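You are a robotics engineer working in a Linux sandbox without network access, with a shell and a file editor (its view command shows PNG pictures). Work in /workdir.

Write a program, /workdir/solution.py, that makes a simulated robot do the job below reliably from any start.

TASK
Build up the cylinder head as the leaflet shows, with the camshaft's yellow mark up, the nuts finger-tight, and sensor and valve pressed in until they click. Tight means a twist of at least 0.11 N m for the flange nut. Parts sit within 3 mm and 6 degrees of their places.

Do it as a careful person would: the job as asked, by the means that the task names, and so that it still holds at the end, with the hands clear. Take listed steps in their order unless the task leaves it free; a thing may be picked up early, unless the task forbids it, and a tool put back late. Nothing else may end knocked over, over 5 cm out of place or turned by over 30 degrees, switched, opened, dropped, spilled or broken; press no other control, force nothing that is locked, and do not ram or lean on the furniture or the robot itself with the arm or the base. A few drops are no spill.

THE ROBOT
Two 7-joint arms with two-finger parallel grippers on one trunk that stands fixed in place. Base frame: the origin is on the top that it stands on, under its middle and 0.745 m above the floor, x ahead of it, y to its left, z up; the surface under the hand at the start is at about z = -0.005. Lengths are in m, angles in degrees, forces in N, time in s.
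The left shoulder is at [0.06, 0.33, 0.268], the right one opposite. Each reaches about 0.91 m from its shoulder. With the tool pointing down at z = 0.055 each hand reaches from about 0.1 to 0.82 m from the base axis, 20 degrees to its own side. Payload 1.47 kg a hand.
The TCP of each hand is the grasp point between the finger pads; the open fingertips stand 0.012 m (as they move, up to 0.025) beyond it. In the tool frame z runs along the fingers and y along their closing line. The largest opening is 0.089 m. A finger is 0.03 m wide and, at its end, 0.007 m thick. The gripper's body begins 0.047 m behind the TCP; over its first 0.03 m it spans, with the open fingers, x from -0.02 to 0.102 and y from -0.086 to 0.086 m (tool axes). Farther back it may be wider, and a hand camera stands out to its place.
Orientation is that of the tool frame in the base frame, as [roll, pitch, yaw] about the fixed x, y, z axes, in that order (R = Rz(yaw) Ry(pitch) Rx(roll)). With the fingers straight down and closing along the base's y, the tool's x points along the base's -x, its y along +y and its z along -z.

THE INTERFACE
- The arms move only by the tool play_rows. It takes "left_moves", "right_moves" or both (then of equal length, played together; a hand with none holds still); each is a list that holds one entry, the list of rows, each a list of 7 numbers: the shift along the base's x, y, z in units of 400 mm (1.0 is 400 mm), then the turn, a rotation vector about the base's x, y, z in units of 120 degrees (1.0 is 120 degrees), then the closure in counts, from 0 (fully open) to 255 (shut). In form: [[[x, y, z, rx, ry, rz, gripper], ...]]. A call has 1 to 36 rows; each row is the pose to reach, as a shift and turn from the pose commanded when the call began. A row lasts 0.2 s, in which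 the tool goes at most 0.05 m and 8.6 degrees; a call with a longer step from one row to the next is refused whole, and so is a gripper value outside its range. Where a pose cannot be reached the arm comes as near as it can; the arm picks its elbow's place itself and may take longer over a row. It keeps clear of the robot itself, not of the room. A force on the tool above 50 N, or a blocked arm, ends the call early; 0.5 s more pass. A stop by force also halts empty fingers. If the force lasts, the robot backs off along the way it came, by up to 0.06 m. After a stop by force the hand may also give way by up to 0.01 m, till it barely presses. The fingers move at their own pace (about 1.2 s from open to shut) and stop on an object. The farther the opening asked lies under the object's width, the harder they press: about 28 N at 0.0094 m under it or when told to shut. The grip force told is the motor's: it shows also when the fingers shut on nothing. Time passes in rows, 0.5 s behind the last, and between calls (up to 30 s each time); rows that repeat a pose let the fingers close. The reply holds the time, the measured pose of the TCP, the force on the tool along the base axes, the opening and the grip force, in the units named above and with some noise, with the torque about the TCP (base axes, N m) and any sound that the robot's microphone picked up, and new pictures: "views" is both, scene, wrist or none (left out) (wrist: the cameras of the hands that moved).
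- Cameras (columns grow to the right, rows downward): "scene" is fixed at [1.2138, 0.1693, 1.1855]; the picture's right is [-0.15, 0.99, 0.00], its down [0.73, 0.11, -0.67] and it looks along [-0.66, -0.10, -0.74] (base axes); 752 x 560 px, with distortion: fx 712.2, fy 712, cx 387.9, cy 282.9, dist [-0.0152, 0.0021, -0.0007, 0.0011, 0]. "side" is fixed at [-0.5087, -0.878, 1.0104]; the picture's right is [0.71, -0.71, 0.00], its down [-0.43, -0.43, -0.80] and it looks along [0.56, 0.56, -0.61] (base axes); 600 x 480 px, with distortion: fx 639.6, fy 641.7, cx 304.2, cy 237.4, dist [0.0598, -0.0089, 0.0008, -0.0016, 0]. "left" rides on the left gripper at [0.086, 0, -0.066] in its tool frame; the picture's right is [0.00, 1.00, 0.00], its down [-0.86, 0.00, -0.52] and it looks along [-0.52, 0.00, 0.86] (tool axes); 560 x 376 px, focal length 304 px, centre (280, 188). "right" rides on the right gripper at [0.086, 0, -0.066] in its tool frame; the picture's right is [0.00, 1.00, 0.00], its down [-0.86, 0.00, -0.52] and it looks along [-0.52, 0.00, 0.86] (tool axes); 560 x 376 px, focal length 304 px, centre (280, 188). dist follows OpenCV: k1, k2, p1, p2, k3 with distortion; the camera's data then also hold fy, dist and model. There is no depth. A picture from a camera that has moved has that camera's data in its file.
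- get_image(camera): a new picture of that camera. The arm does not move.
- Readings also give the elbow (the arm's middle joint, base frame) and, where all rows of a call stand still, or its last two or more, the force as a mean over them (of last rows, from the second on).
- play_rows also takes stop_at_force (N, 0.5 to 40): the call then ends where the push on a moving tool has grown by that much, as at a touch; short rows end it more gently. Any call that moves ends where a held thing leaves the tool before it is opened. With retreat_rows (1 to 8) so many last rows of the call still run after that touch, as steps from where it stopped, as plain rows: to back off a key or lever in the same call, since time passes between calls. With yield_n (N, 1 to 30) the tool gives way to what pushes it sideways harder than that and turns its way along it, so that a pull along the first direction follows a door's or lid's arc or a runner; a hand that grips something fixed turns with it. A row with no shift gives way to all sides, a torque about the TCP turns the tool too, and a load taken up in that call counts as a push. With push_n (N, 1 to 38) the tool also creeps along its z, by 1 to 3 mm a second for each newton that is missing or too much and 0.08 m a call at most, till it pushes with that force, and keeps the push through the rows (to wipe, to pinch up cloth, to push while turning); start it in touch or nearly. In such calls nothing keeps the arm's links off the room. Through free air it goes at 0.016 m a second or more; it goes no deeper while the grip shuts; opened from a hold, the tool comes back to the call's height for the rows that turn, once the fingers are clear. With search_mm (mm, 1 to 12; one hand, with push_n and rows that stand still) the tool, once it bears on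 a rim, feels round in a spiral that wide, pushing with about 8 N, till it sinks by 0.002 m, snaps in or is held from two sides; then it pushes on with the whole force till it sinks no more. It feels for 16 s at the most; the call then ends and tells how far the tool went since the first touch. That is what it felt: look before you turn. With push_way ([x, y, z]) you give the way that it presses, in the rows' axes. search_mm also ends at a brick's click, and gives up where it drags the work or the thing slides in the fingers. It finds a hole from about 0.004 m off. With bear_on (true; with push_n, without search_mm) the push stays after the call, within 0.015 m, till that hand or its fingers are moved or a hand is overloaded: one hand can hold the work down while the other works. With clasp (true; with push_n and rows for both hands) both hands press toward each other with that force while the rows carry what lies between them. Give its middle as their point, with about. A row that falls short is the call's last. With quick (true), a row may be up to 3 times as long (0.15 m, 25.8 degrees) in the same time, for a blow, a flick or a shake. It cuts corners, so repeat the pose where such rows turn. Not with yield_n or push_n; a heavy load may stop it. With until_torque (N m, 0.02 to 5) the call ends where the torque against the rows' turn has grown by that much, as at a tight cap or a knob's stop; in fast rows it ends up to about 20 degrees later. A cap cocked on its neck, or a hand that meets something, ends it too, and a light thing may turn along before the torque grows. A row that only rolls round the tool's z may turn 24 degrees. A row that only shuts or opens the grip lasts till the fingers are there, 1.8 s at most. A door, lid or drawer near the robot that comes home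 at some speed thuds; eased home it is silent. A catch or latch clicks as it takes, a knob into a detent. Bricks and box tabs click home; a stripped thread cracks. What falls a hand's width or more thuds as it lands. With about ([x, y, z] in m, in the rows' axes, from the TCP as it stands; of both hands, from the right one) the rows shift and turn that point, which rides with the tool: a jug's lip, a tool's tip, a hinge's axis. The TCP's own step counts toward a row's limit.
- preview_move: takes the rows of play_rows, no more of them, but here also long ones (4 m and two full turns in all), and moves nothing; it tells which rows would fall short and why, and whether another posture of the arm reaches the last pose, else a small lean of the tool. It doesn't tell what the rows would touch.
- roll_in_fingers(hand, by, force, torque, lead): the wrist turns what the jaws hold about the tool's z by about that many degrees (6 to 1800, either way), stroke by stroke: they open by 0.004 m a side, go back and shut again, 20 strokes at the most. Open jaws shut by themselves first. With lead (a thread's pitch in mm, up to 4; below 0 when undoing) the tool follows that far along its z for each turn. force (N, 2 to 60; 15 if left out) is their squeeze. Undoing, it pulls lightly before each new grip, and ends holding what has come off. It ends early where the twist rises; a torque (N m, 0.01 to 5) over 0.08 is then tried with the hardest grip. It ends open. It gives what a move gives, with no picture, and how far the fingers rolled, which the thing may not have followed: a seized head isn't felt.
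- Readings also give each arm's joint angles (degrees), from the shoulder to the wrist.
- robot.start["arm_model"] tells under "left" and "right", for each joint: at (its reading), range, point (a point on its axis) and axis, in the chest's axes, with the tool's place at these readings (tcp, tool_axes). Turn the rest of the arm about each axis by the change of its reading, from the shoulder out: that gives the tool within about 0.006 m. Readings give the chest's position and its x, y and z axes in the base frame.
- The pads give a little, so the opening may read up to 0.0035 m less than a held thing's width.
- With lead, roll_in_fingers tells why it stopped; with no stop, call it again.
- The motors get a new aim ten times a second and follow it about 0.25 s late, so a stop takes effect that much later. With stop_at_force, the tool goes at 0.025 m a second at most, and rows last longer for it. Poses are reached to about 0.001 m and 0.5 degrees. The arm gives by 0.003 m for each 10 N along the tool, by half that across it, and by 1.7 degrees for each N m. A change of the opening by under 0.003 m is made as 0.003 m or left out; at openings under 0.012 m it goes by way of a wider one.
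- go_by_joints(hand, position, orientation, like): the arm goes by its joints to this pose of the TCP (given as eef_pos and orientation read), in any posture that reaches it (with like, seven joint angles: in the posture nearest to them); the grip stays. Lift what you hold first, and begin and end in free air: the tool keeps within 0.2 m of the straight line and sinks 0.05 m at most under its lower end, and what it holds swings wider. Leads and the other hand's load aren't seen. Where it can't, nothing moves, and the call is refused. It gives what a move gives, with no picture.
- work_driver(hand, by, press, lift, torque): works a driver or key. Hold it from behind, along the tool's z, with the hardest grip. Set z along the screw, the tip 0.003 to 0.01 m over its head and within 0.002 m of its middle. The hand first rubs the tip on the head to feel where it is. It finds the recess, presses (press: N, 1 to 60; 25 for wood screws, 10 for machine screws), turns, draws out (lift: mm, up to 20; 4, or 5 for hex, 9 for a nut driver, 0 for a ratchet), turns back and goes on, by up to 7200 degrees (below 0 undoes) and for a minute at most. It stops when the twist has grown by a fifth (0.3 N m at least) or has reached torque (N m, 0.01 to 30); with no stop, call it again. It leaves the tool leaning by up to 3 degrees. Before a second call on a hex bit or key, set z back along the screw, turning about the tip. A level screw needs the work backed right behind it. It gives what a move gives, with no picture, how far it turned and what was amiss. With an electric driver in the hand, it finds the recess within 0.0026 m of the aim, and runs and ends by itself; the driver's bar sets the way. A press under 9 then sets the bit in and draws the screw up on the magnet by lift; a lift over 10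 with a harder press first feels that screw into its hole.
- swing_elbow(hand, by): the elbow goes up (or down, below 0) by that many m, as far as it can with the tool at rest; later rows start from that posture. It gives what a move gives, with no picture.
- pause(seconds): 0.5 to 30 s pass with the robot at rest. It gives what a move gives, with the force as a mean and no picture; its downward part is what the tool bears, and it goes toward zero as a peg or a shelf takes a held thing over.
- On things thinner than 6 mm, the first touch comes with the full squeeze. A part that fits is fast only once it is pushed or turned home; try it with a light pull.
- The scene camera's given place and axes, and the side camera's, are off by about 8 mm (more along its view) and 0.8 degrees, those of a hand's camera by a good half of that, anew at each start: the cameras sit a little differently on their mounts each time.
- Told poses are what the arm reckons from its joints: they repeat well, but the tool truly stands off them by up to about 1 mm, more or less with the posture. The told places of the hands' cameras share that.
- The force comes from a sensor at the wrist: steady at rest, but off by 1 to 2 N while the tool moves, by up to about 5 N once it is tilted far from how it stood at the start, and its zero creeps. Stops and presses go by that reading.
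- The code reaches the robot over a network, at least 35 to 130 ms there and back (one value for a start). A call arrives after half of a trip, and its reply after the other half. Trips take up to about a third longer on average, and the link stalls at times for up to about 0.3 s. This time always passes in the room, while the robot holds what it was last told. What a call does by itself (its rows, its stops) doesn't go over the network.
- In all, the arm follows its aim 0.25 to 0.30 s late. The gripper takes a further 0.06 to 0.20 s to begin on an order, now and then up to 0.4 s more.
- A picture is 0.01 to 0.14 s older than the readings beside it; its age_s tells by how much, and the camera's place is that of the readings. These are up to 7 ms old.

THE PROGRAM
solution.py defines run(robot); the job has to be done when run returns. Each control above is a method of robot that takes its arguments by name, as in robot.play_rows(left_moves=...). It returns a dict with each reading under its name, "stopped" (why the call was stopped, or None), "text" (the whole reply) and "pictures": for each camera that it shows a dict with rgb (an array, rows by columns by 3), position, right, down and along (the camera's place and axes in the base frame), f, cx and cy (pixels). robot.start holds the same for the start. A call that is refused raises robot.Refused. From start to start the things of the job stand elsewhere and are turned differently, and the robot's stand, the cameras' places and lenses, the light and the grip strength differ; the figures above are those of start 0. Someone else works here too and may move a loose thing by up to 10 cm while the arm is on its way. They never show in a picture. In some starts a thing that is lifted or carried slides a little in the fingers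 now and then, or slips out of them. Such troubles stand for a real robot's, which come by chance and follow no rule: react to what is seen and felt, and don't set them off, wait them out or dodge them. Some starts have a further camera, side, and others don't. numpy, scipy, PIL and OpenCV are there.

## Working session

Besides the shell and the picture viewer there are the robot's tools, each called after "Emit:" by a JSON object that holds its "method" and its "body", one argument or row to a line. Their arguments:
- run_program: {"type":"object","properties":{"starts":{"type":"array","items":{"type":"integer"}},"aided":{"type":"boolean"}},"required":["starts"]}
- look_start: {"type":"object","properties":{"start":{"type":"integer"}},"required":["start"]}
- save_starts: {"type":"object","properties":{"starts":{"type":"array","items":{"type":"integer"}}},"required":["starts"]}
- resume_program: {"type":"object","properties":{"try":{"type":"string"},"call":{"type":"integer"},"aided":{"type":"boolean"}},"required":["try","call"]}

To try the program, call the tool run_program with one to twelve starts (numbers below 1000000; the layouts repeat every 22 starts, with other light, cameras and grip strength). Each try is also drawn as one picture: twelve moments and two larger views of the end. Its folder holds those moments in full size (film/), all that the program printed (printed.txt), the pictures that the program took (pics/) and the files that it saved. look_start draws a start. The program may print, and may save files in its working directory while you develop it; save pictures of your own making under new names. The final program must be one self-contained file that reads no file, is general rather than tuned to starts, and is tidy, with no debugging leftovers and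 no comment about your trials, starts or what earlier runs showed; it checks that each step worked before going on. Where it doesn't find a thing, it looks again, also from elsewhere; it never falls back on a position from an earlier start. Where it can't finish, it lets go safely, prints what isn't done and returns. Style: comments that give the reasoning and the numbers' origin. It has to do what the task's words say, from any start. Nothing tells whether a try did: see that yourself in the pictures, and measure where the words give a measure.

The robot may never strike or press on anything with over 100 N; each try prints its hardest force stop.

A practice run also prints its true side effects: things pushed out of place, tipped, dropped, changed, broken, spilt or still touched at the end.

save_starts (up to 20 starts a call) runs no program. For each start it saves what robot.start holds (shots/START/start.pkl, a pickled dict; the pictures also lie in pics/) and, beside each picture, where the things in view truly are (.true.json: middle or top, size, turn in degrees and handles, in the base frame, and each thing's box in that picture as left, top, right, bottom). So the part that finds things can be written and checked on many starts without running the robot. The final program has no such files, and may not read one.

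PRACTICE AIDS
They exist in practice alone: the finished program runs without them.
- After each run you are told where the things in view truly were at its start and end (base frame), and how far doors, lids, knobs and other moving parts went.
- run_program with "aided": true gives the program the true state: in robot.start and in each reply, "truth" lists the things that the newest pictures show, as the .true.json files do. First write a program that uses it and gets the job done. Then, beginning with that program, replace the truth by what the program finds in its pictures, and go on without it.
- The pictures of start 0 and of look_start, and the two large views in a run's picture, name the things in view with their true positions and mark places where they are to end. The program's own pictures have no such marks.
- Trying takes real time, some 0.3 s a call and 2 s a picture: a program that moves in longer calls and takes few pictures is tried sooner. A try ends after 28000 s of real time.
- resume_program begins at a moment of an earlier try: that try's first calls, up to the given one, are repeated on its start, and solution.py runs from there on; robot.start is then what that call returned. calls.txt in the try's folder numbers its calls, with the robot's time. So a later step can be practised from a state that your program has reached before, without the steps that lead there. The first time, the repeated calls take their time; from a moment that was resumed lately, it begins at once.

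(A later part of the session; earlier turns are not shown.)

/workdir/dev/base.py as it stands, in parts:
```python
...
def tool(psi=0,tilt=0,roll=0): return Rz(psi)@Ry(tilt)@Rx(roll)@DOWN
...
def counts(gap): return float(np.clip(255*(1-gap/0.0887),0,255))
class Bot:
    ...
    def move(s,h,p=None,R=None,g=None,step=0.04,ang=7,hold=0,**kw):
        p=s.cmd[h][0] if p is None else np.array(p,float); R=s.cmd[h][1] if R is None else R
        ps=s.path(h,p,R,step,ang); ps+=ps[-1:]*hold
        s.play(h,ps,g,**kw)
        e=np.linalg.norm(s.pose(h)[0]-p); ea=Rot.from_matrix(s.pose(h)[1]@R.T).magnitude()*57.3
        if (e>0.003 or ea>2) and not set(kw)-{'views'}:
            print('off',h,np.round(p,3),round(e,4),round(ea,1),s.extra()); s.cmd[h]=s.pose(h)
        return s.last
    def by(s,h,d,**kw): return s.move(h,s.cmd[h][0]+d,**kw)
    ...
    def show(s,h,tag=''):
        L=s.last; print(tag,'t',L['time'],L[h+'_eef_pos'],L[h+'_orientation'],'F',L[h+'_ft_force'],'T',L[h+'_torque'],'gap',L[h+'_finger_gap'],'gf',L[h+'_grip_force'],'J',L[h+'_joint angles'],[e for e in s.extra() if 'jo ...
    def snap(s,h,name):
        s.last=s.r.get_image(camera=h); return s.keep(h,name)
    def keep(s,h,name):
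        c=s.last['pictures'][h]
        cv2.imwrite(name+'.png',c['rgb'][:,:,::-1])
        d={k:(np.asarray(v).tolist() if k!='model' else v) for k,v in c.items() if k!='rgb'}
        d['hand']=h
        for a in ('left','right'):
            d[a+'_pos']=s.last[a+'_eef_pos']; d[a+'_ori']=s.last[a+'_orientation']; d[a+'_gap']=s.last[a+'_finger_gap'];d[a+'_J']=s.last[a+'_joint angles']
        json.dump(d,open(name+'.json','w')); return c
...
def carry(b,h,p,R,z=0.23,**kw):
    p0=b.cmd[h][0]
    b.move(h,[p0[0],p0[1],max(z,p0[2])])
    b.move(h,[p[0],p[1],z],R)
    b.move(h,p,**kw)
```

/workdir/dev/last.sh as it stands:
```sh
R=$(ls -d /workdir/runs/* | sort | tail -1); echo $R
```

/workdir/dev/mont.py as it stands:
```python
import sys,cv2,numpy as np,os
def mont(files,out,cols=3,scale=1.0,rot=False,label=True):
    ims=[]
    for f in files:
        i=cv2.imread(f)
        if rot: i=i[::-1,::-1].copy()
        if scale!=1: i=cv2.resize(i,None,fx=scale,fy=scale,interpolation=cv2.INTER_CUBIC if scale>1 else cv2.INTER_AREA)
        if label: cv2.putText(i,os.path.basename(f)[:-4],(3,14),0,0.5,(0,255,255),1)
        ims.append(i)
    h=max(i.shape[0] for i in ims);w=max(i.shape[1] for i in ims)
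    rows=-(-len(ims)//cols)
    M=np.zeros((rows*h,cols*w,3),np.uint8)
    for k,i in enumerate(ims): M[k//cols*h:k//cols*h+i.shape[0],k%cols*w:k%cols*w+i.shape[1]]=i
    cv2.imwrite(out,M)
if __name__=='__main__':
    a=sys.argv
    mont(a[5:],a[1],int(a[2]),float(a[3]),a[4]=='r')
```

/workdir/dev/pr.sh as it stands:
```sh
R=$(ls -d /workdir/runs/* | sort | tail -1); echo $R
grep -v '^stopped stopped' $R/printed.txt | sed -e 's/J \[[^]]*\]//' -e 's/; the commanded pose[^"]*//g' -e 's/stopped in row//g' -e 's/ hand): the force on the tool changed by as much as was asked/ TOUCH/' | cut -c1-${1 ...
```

View /workdir/v/a.png

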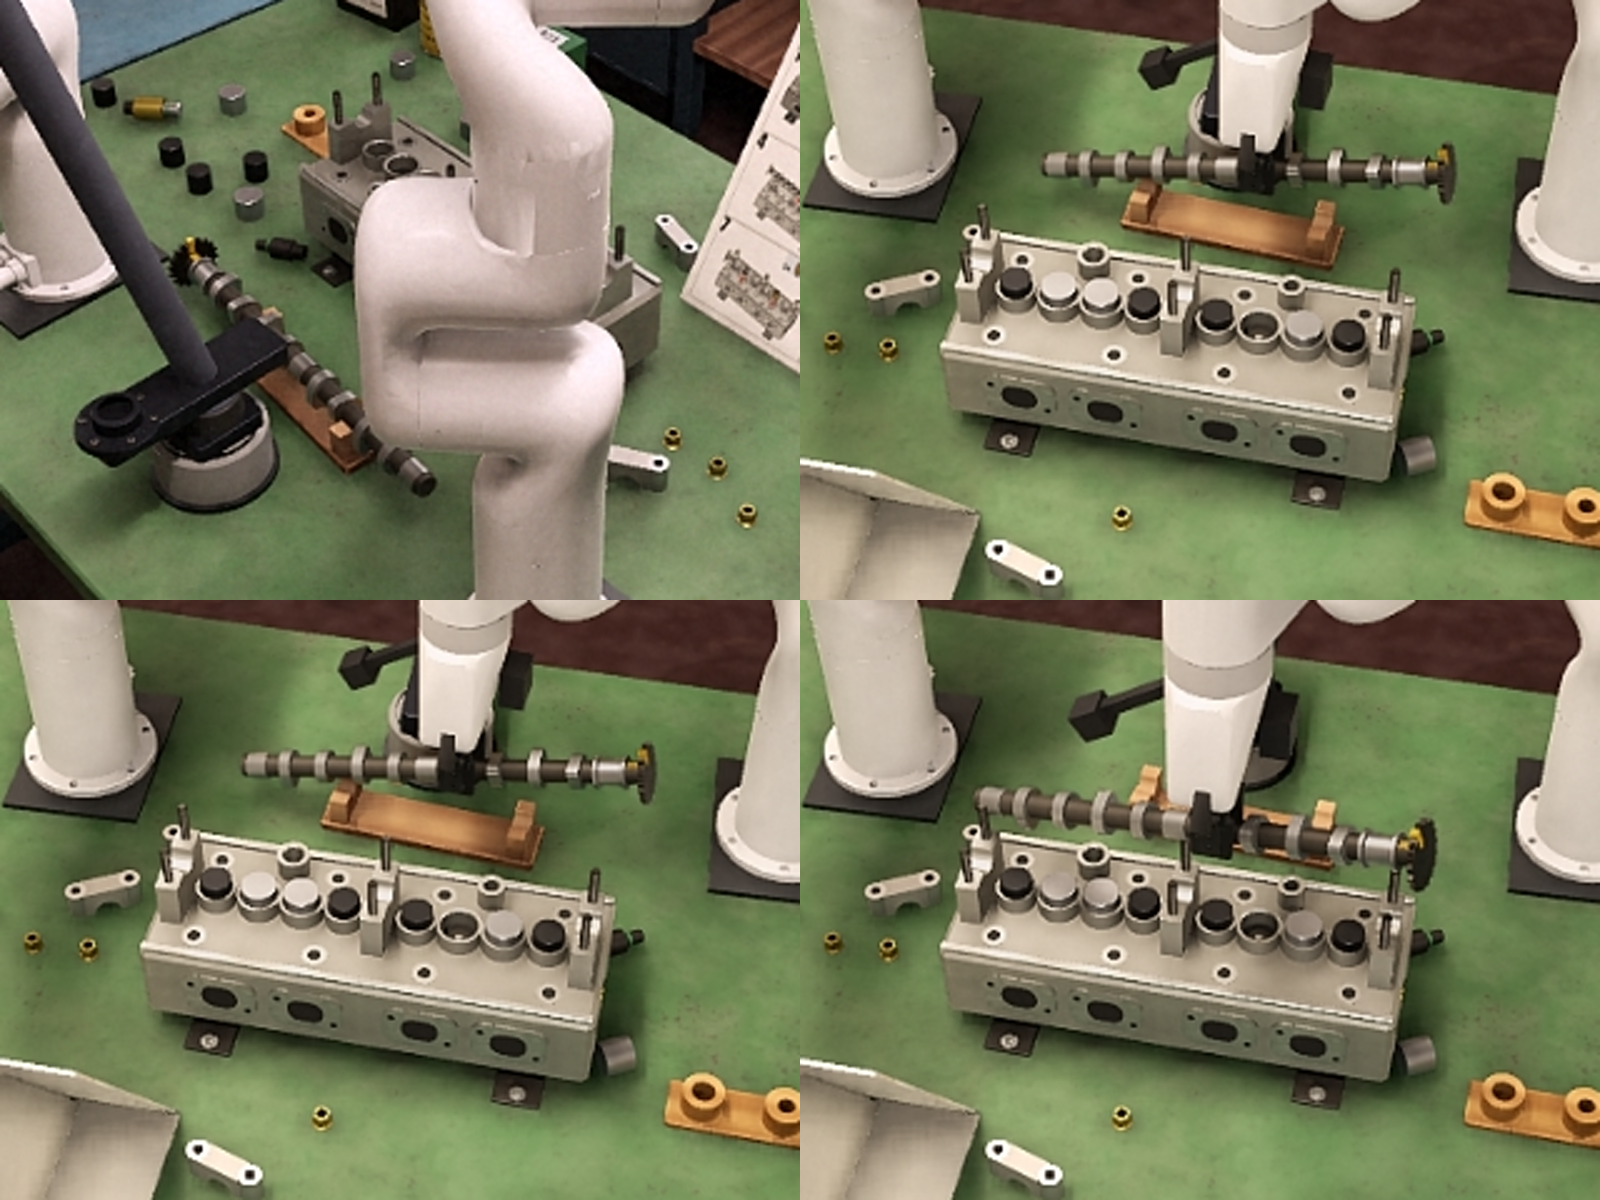

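```bash
cd /workdir
cat > dev/x6.py <<'E'
def cam(b):
    return [(t['centre'],t['yaw'],t['tilt']) for t in b.last.get('truth',[]) if t['name']=='camshaft']
def run(robot):
    b=Bot(robot); h='left'
    a=np.array([0.1045,0.9945,0]); mid=np.array([0.108,0.014,0.034])-0.0095*a
    b.g[h]=counts(0.05)
    first=True
    for s,tilt,depth in ((0.0475,0,0.010),(0.0475,22,0.011),(0.008,0,0.010)):
        R=tool(84,tilt)
        P=mid+a*s-[0,0,depth]-R[:,2]*0.0245
        if first: carry(b,h,P+[0,0,.06],R)
        else: b.move(h,P+[0,0,.06],R)
        first=False
        b.move(h,P,stop_at_force=5,hold=3); b.show(h,'down')
        b.move(h,g=255,hold=3); b.show(h,'grip')
        b.by(h,[0,0,.04],step=0.01,hold=4,views='wrist'); b.keep(h,f'cam{s}_{tilt}'); b.show(h,'lifted'); print(cam(b))
        for k in range(3): b.by(h,[.03,0,.0],hold=1); b.by(h,[-.03,0,.0],hold=1)
        b.last=robot.pause(seconds=15); b.show(h,'later'); b.snap(h,f'cam{s}_{tilt}b'); print(cam(b))
        b.move(h,P,step=0.005,hold=2); b.move(h,g=counts(.05),hold=2); b.by(h,[0,0,.06],views='wrist'); print(cam(b))
E
cat dev/base.py dev/x6.py > solution.py
```

```text
(no output)
```

Emit:
{"method": "resume_program", "body": {
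  "try": "runs/008_start0",
  "call": 101,
  "aided": true
}}

```text
start 0: the program crashed; ended at 262 s after 14 calls; force stops 0; side effects: vg cam is still touched; picture: runs/009_start0/film.png
truly, at the start (base frame, m): exhaust tappet middle [0.234, 0.34, 0.008], turned -69.0 degrees; inlet tappet middle [0.353, 0.438, 0.008], turned -10.0 degrees; inlet tappet middle [0.509, 0.204, 0.008], turned 87.0 degrees; exhaust tappet middle [0.29, 0.315, 0.008], turned 175.0 degrees; exhaust tappet middle [0.259, 0.554, 0.008], turned -17.0 degrees; inlet tappet middle [0.538, 0.354, 0.008], turned 62.0 degrees; inlet tappet middle [0.244, 0.266, 0.008], turned 120.0 degrees; exhaust tappet middle [0.243, 0.401, 0.008], turned -116.0 degrees; camshaft middle [0.108, 0.014, 0.034], turned -96.0 degrees; bearing cap middle [0.505, -0.094, 0.008], turned 160.0 degrees; bearing cap middle [0.176, -0.196, 0.008], turned 164.0 degrees; bearing cap middle [0.241, -0.265, 0.008], turned -153.0 degrees; flange nut middle [0.439, -0.03, 0.001], turned -34.0 degrees; flange nut middle [0.352, -0.484, 0.001], turned -48.0 degrees; flange nut middle [0.17, -0.403, 0.001], turned 45.0 degrees; flange nut middle [0.299, -0.314, 0.001], turned -20.0 degrees
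truly, at the end (base frame, m): exhaust tappet middle [0.313, 0.133, 0.106], turned -72.0 degrees; inlet tappet middle [0.303, -0.105, 0.106], turned -11.0 degrees; inlet tappet middle [0.305, -0.069, 0.106], turned 84.0 degrees; exhaust tappet middle [0.309, 0.026, 0.106], turned 172.0 degrees; exhaust tappet middle [0.301, -0.141, 0.106], turned -16.0 degrees; inlet tappet middle [0.346, 0.198, 0.009], turned -152.0 degrees; inlet tappet middle [0.312, 0.097, 0.106], turned 118.0 degrees; exhaust tappet middle [0.306, -0.034, 0.106], turned -123.0 degrees; camshaft middle [0.108, 0.014, 0.073], turned -96.0 degrees; bearing cap middle [0.505, -0.094, 0.008], turned 160.0 degrees; bearing cap middle [0.176, -0.196, 0.008], turned 164.0 degrees; bearing cap middle [0.241, -0.265, 0.008], turned -153.0 degrees; flange nut middle [0.439, -0.03, 0.001], turned -34.0 degrees; flange nut middle [0.352, -0.484, 0.001], turned -48.0 degrees; flange nut middle [0.17, -0.403, 0.001], turned 45.0 degrees; flange nut middle [0.299, -0.314, 0.001], turned -20.0 degrees
down t 235.5 [0.1127, 0.0527, 0.0491] [179.8, -0.3, -95.7] F [0.6, 0.0, 0.4] T [0.0, 0.1, 0.0] gap 0.0496 gf 0.1 J [75.5, -14.0, 4.1, 166.9, 2.9, 26.9, -18.7] []
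grip t 237.6 [0.1128, 0.0526, 0.0491] [179.8, -0.3, -95.7] F [0.9, -0.1, 0.6] T [0.02, 0.06, 0.0] gap 0.0303 gf 27.4 J [75.5, -14.0, 4.1, 166.9, 2.8, 26.9, -18.7] []
lifted t 239.9 [0.1128, 0.0527, 0.0887] [179.9, 0.1, -95.7] F [0.5, 0.3, -7.2] T [0.16, 0.05, 0.0] gap 0.0303 gf 27.6 J [77.1, -22.7, 2.4, 164.8, 1.6, 38.0, -17.6] []
[([0.108, 0.014, 0.074], -96.0, 1)]
later t 262.2 [0.1124, 0.0529, 0.0887] [179.9, 0.0, -95.7] F [1.0, 0.7, -6.9] T [0.11, 0.12, 0.0] gap 0.0303 gf 27.6 J [76.0, -22.9, 3.7, 165.0, 2.5, 37.9, -18.2] []
Traceback (most recent call last):
  File "solution.py", line 106, in run
    b.last=robot.pause(seconds=15); b.show(h,'later'); b.snap(h,f'cam{s}_{tilt}b'); print(cam(b))
                                                       ~~~~~~^^^^^^^^^^^^^^^^^^^^^
  File "solution.py", line 66, in snap
    s.last=s.r.get_image(camera=h); return s.keep(h,name)
                                           ~~~~~~^^^^^^^^
  File "solution.py", line 73, in keep
    d[a+'_pos']=s.last[a+'_eef_pos']; d[a+'_ori']=s.last[a+'_orientation']; d[a+'_gap']=s.last[a+'_finger_gap'];d[a+'_J']=s.last[a+'_joint angles']
                ~~~~~~^^^^^^^^^^^^^^
KeyError: 'left_eef_pos'
```

```bash
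cd /workdir; sh dev/pr.sh; R=$(sh dev/last.sh); python3 dev/mont.py v/a.png 3 1 n $R/cam*b.png
```

```text
/workdir/runs/009_start0
down t 235.5 [0.1127, 0.0527, 0.0491] [179.8, -0.3, -95.7] F [0.6, 0.0, 0.4] T [0.0, 0.1, 0.0] gap 0.0496 gf 0.1  []
grip t 237.6 [0.1128, 0.0526, 0.0491] [179.8, -0.3, -95.7] F [0.9, -0.1, 0.6] T [0.02, 0.06, 0.0] gap 0.0303 gf 27.4  []
lifted t 239.9 [0.1128, 0.0527, 0.0887] [179.9, 0.1, -95.7] F [0.5, 0.3, -7.2] T [0.16, 0.05, 0.0] gap 0.0303 gf 27.6  []
[([0.108, 0.014, 0.074], -96.0, 1)]
later t 262.2 [0.1124, 0.0529, 0.0887] [179.9, 0.0, -95.7] F [1.0, 0.7, -6.9] T [0.11, 0.12, 0.0] gap 0.0303 gf 27.6  []
Traceback (most recent call last):
  File "solution.py", line 106, in run
    b.last=robot.pause(seconds=15); b.show(h,'later'); b.snap(h,f'cam{s}_{tilt}b'); print(cam(b))
                                                       ~~~~~~^^^^^^^^^^^^^^^^^^^^^
  File "solution.py", line 66, in snap
    s.last=s.r.get_image(camera=h); return s.keep(h,name)
                                           ~~~~~~^^^^^^^^
  File "solution.py", line 73, in keep
    d[a+'_pos']=s.last[a+'_eef_pos']; d[a+'_ori']=s.last[a+'_orientation']; d[a+'_gap']=s.last[a+'_finger_gap'];d[a+'_J']=s.last[a+'_joint angles']
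                ~~~~~~^^^^^^^^^^^^^^
KeyError: 'left_eef_pos'
```

View /workdir/v/a.png

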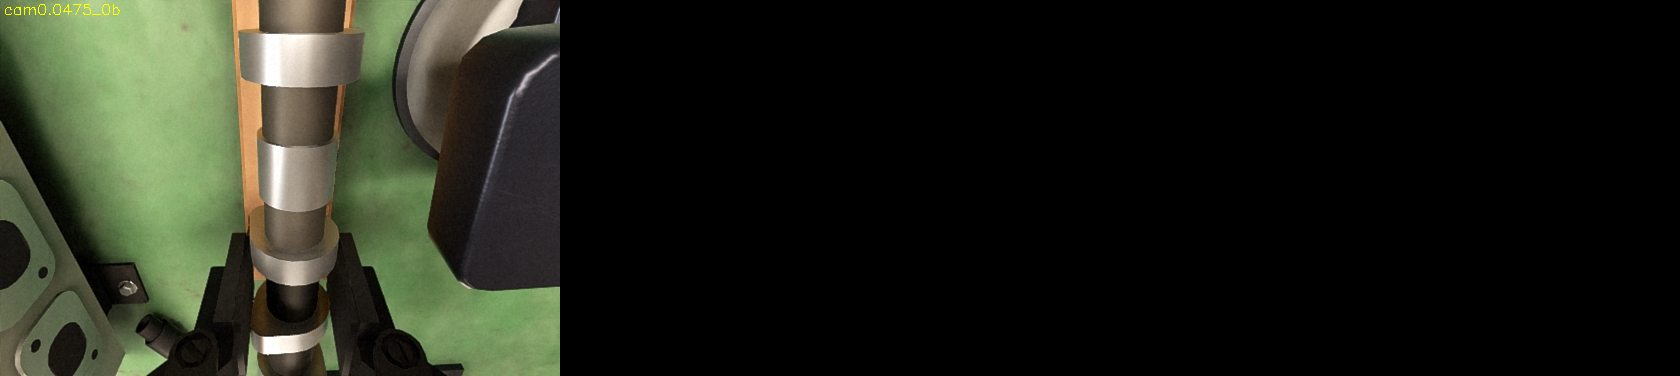

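```bash
cd /workdir && ls dev runs && cat dev/base.py
```

```text
dev:
ba.py
ba0.pkl
base.py
geo.py
hm.py
hm2.py
last.sh
mont.py
pr.sh
truth.py
x1.py
x2.py
x3.py
x4.py
x5.py
x6.py

runs:
003_start0
005_start0
006_start0
007_start0
008_start0
009_start0
import numpy as np, cv2, json, pickle
from scipy.spatial.transform import Rotation as Rot
np.set_printoptions(precision=4,suppress=True,linewidth=150)
CAM_AT=np.array([0.086,0,-0.066]); CAM_AX=np.array([[0,1,0],[-0.8557,0,-0.5175],[-0.5175,0,0.8557]]).T
def Rz(a): return Rot.from_euler('z',a,degrees=True).as_matrix()
def Ry(a): return Rot.from_euler('y',a,degrees=True).as_matrix()
def Rx(a): return Rot.from_euler('x',a,degrees=True).as_matrix()
DOWN=np.diag([-1.,1,-1])
BASE={'left':np.array([.06,.33]),'right':np.array([.06,-.33])}
def tool(psi=0,tilt=0,roll=0): return Rz(psi)@Ry(tilt)@Rx(roll)@DOWN
def az(h,p):
    d=np.array(p[:2])-BASE[h]; return np.degrees(np.arctan2(d[1],d[0]))
def split(R):
    z=R[:,2]; ax=np.cross([0,0,-1],z); n=np.linalg.norm(ax)
    sw=ax/max(n,1e-9)*np.arctan2(n,-z[2])
    T=Rot.from_rotvec(-sw).as_matrix()@R@DOWN
    return sw,np.degrees(np.arctan2(T[1,0],T[0,0]))
def counts(gap): return float(np.clip(255*(1-gap/0.0887),0,255))
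class Bot:
    def __init__(s,robot):
        s.r=robot; s.last=robot.start; s.g={h:0 if robot.start[h+'_finger_gap']>0.08 else (255 if robot.start[h+'_grip_force']>5 else counts(robot.start[h+'_finger_gap'])) for h in ('left','right')}; s.n=0
        s.cmd={h:s.pose(h) for h in ('left','right')}; s.log=[]
    def pose(s,h):
        return np.array(s.last[h+'_eef_pos']),Rot.from_euler('xyz',s.last[h+'_orientation'],degrees=True).as_matrix()
    def j7(s,h): return s.last[h+'_joint angles'][6]
    def path(s,h,p,R,step,ang):
        p0,R0=s.cmd[h]; sw0,y0=split(R0); sw1,y1=split(R)
        sg=1 if h=='left' else -1
        dy=(y1-y0+180)%360-180
        daz=(az(h,p)-az(h,p0)+180)%360-180
        j=s.j7(h)+sg*(dy-daz)
        if abs(dy)>3 or abs(daz)>20:
            if j>185: dy-=sg*360
            if j<-185: dy+=sg*360
        tot=np.hypot(dy,np.degrees(np.linalg.norm(sw1-sw0)))
        n=int(max(1,np.ceil(np.linalg.norm(p-p0)/step),np.ceil(tot/ang)))
        return [(p0+(p-p0)*t,Rot.from_rotvec(sw0+(sw1-sw0)*t).as_matrix()@Rz(y0+dy*t)@DOWN) for t in np.arange(1,n+1)/n]
    def play(s,h,poses,g=None,**kw):
        g=s.g[h] if g is None else g
        while poses:
            p0,R0=s.cmd[h]; rows=[]
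            for p,R in poses[:36]:
                rv=Rot.from_matrix(R@R0.T).as_rotvec(degrees=True)
                rows.append([float(x) for x in [*((p-p0)/.4),*(rv/120),g]])
                if np.linalg.norm(rv)>110: break
            s.last=s.r.play_rows(**{h+'_moves':[rows]},**kw); s.g[h]=g
            s.cmd[h]=poses[len(rows)-1]; poses=poses[len(rows):]
            if s.last['stopped'] or 'push_n' in kw or 'yield_n' in kw:
                if s.last['stopped']: print('stopped',s.last['stopped'])
                s.cmd[h]=s.pose(h); break
        return s.last
    def move(s,h,p=None,R=None,g=None,step=0.04,ang=7,hold=0,**kw):
        p=s.cmd[h][0] if p is None else np.array(p,float); R=s.cmd[h][1] if R is None else R
        ps=s.path(h,p,R,step,ang); ps+=ps[-1:]*hold
        s.play(h,ps,g,**kw)
        e=np.linalg.norm(s.pose(h)[0]-p); ea=Rot.from_matrix(s.pose(h)[1]@R.T).magnitude()*57.3
        if (e>0.003 or ea>2) and not set(kw)-{'views'}:
            print('off',h,np.round(p,3),round(e,4),round(ea,1),s.extra()); s.cmd[h]=s.pose(h)
        return s.last
    def by(s,h,d,**kw): return s.move(h,s.cmd[h][0]+d,**kw)
    def extra(s):
        return [l for l in s.last['text'].split('\n') if not l.startswith(('left_','right_','chest','time'))]
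    def show(s,h,tag=''):
        L=s.last; print(tag,'t',L['time'],L[h+'_eef_pos'],L[h+'_orientation'],'F',L[h+'_ft_force'],'T',L[h+'_torque'],'gap',L[h+'_finger_gap'],'gf',L[h+'_grip_force'],'J',L[h+'_joint angles'],[e for e in s.extra() if 'joints allow' not in e])
    def snap(s,h,name):
        s.last=s.r.get_image(camera=h); return s.keep(h,name)
    def keep(s,h,name):
        c=s.last['pictures'][h]
        cv2.imwrite(name+'.png',c['rgb'][:,:,::-1])
        d={k:(np.asarray(v).tolist() if k!='model' else v) for k,v in c.items() if k!='rgb'}
        d['hand']=h
        for a in ('left','right'):
            d[a+'_pos']=s.last[a+'_eef_pos']; d[a+'_ori']=s.last[a+'_orientation']; d[a+'_gap']=s.last[a+'_finger_gap'];d[a+'_J']=s.last[a+'_joint angles']
        json.dump(d,open(name+'.json','w')); return c
    def look(s,h,target,dist,R,name=None):
        along=R@CAM_AX[:,2]
        p=np.array(target)-along*dist-R@CAM_AT
        s.move(h,p,R,hold=2,views='wrist')
        s.n+=1
        return s.keep(h,name or f'k{s.n:03d}_{h}')
HC=np.array([0.3081,-0.0041,0.0935]); HY=-2.605; TZ=-0.005
def H(q): return Rz(HY)@np.array(q,float)+HC
def tip(gap): return float(np.interp(gap,[0,.016,.03,.047,.068,.0887],[.0243,.0252,.0245,.0232,.019,.012]))
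def carry(b,h,p,R,z=0.23,**kw):
    p0=b.cmd[h][0]
    b.move(h,[p0[0],p0[1],max(z,p0[2])])
    b.move(h,[p[0],p[1],z],R)
    b.move(h,p,**kw)
```

```bash
cd /workdir && cat dev/x6.py; cat dev/x5.py; cat dev/geo.py; cat dev/last.sh dev/pr.sh dev/mont.py
```

```text
def cam(b):
    return [(t['centre'],t['yaw'],t['tilt']) for t in b.last.get('truth',[]) if t['name']=='camshaft']
def run(robot):
    b=Bot(robot); h='left'
    a=np.array([0.1045,0.9945,0]); mid=np.array([0.108,0.014,0.034])-0.0095*a
    b.g[h]=counts(0.05)
    first=True
    for s,tilt,depth in ((0.0475,0,0.010),(0.0475,22,0.011),(0.008,0,0.010)):
        R=tool(84,tilt)
        P=mid+a*s-[0,0,depth]-R[:,2]*0.0245
        if first: carry(b,h,P+[0,0,.06],R)
        else: b.move(h,P+[0,0,.06],R)
        first=False
        b.move(h,P,stop_at_force=5,hold=3); b.show(h,'down')
        b.move(h,g=255,hold=3); b.show(h,'grip')
        b.by(h,[0,0,.04],step=0.01,hold=4,views='wrist'); b.keep(h,f'cam{s}_{tilt}'); b.show(h,'lifted'); print(cam(b))
        for k in range(3): b.by(h,[.03,0,.0],hold=1); b.by(h,[-.03,0,.0],hold=1)
        b.last=robot.pause(seconds=15); b.show(h,'later'); b.snap(h,f'cam{s}_{tilt}b'); print(cam(b))
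        b.move(h,P,step=0.005,hold=2); b.move(h,g=counts(.05),hold=2); b.by(h,[0,0,.06],views='wrist'); print(cam(b))
def run(robot):
    b=Bot(robot); h='left'
    b.move('right',[0.3,-0.35,0.38],tool(-90))
    inl=[(0.353,0.438),(0.509,0.204),(0.244,0.266),(0.538,0.354)]
    exh=[(0.234,0.34),(0.29,0.315),(0.259,0.554),(0.243,0.401)]
    jobs=[(inl[0],-.101,.03,90,0),(inl[1],-.065,.03,90,0),(inl[3],.065,.03,0,-20),(inl[2],.101,.03,90,0),(exh[2],-.137,.026,90,0),(exh[3],-.03,.026,90,0),(exh[1],.03,.026,90,0),(exh[0],.137,.026,90,0)]
    for k,(p,y,d,psi,tilt) in enumerate(jobs):
        R=tool(psi,tilt)
        g=np.array([*p,TZ+0.016])
        b.g[h]=counts(d+0.016)
        P=g-R[:,2]*tip(d)
        b.move(h,[*b.cmd[h][0][:2],0.25]); b.move(h,[*(P-R[:,2]*.2)[:2],0.25],R)
        b.move(h,P-R[:,2]*0.03,hold=1)
        b.move(h,P,stop_at_force=5)
        b.move(h,g=255,hold=1); b.show(h,'grip')
        b.move(h,P-R[:,2]*.2)
        R=tool(90+HY,tilt)
        t=H([0,y,0.014+0.016])-R[:,2]*tip(d)
        carry(b,h,t+[0,0,0.003],R,hold=1); b.show(h,'near')
        b.move(h,hold=1,push_n=6,search_mm=4,push_way=[0,0,-1]); b.show(h,f'in (rim at {t[2]:.4f})')
        b.move(h,g=counts(d+0.012),hold=2)
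        b.by(h,[0,0,0.04])
        if k==3: b.last=robot.swing_elbow(hand=h,by=0.2); b.show(h,'elbow')
    b.move(h,[0.3,0.1,0.25])
    b.last=robot.swing_elbow(hand=h,by=0.2); b.show(h,'elbow')
    b.look(h,H([0,0,0.02]),0.25,tool(0),'all')
    a=np.array([0.1045,0.9945,0]); mid=np.array([0.108,0.014,0.034])-0.0095*a
    R=tool(84)
    b.g[h]=counts(0.05)
    P=mid+a*0.030+[0,0,0.015]
    carry(b,h,P+[0,0,.06],R,hold=3,views='wrist'); b.keep(h,'cam0'); b.show(h,'above')
    b.move(h,P,stop_at_force=5,hold=1); b.show(h,'down')
    b.move(h,g=255,hold=3); b.show(h,'grip')
    b.by(h,[0,0,.05],step=0.01,hold=4,views='both'); b.keep(h,'cam1'); b.show(h,'lifted')
    b.move(h,[*P[:2],0.23],step=0.02,hold=3); b.show(h,'up')
    T=H([0,0.03,0.042+0.015])
    b.move(h,[*T[:2],0.23],tool(90+HY),step=0.02,hold=3,views='both'); b.keep(h,'cam2'); b.show(h,'over')
import numpy as np, json, cv2
def load(p):
    c=json.load(open(p.replace('.png','.json'))); c['rgb']=cv2.imread(p)[:,:,::-1].copy(); return c
def ray(c,uv):
    uv=np.asarray(uv,float)
    x=(uv[...,0]-c['cx'])/c['f']; y=(uv[...,1]-c['cy'])/c.get('fy',c['f'])
    d=x[...,None]*np.array(c['right'])+y[...,None]*np.array(c['down'])+np.array(c['along'])
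    return np.array(c['position']),d/np.linalg.norm(d,axis=-1,keepdims=True)
def onz(c,uv,z):
    o,d=ray(c,uv); return o+d*((z-o[2])/d[...,2])[...,None]
def tri(obs):
    A=np.zeros((3,3));b=np.zeros(3)
    for c,uv in obs:
        o,d=ray(c,uv); M=np.eye(3)-np.outer(d,d);A+=M;b+=M@o
    return np.linalg.solve(A,b)
def proj(c,P):
    P=np.asarray(P,float)-np.array(c['position'])
    z=P@np.array(c['along'])
    return np.stack([c['cx']+c['f']*(P@np.array(c['right']))/z,c['cy']+c.get('fy',c['f'])*(P@np.array(c['down']))/z],-1)
R=$(ls -d /workdir/runs/* | sort | tail -1); echo $R
R=$(ls -d /workdir/runs/* | sort | tail -1); echo $R
grep -v '^stopped stopped' $R/printed.txt | sed -e 's/J \[[^]]*\]//' -e 's/; the commanded pose[^"]*//g' -e 's/stopped in row//g' -e 's/ hand): the force on the tool changed by as much as was asked/ TOUCH/' | cut -c1-${1:-330}
import sys,cv2,numpy as np,os
def mont(files,out,cols=3,scale=1.0,rot=False,label=True):
    ims=[]
    for f in files:
        i=cv2.imread(f)
        if rot: i=i[::-1,::-1].copy()
        if scale!=1: i=cv2.resize(i,None,fx=scale,fy=scale,interpolation=cv2.INTER_CUBIC if scale>1 else cv2.INTER_AREA)
        if label: cv2.putText(i,os.path.basename(f)[:-4],(3,14),0,0.5,(0,255,255),1)
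        ims.append(i)
    h=max(i.shape[0] for i in ims);w=max(i.shape[1] for i in ims)
    rows=-(-len(ims)//cols)
    M=np.zeros((rows*h,cols*w,3),np.uint8)
    for k,i in enumerate(ims): M[k//cols*h:k//cols*h+i.shape[0],k%cols*w:k%cols*w+i.shape[1]]=i
    cv2.imwrite(out,M)
if __name__=='__main__':
    a=sys.argv
    mont(a[5:],a[1],int(a[2]),float(a[3]),a[4]=='r')
```

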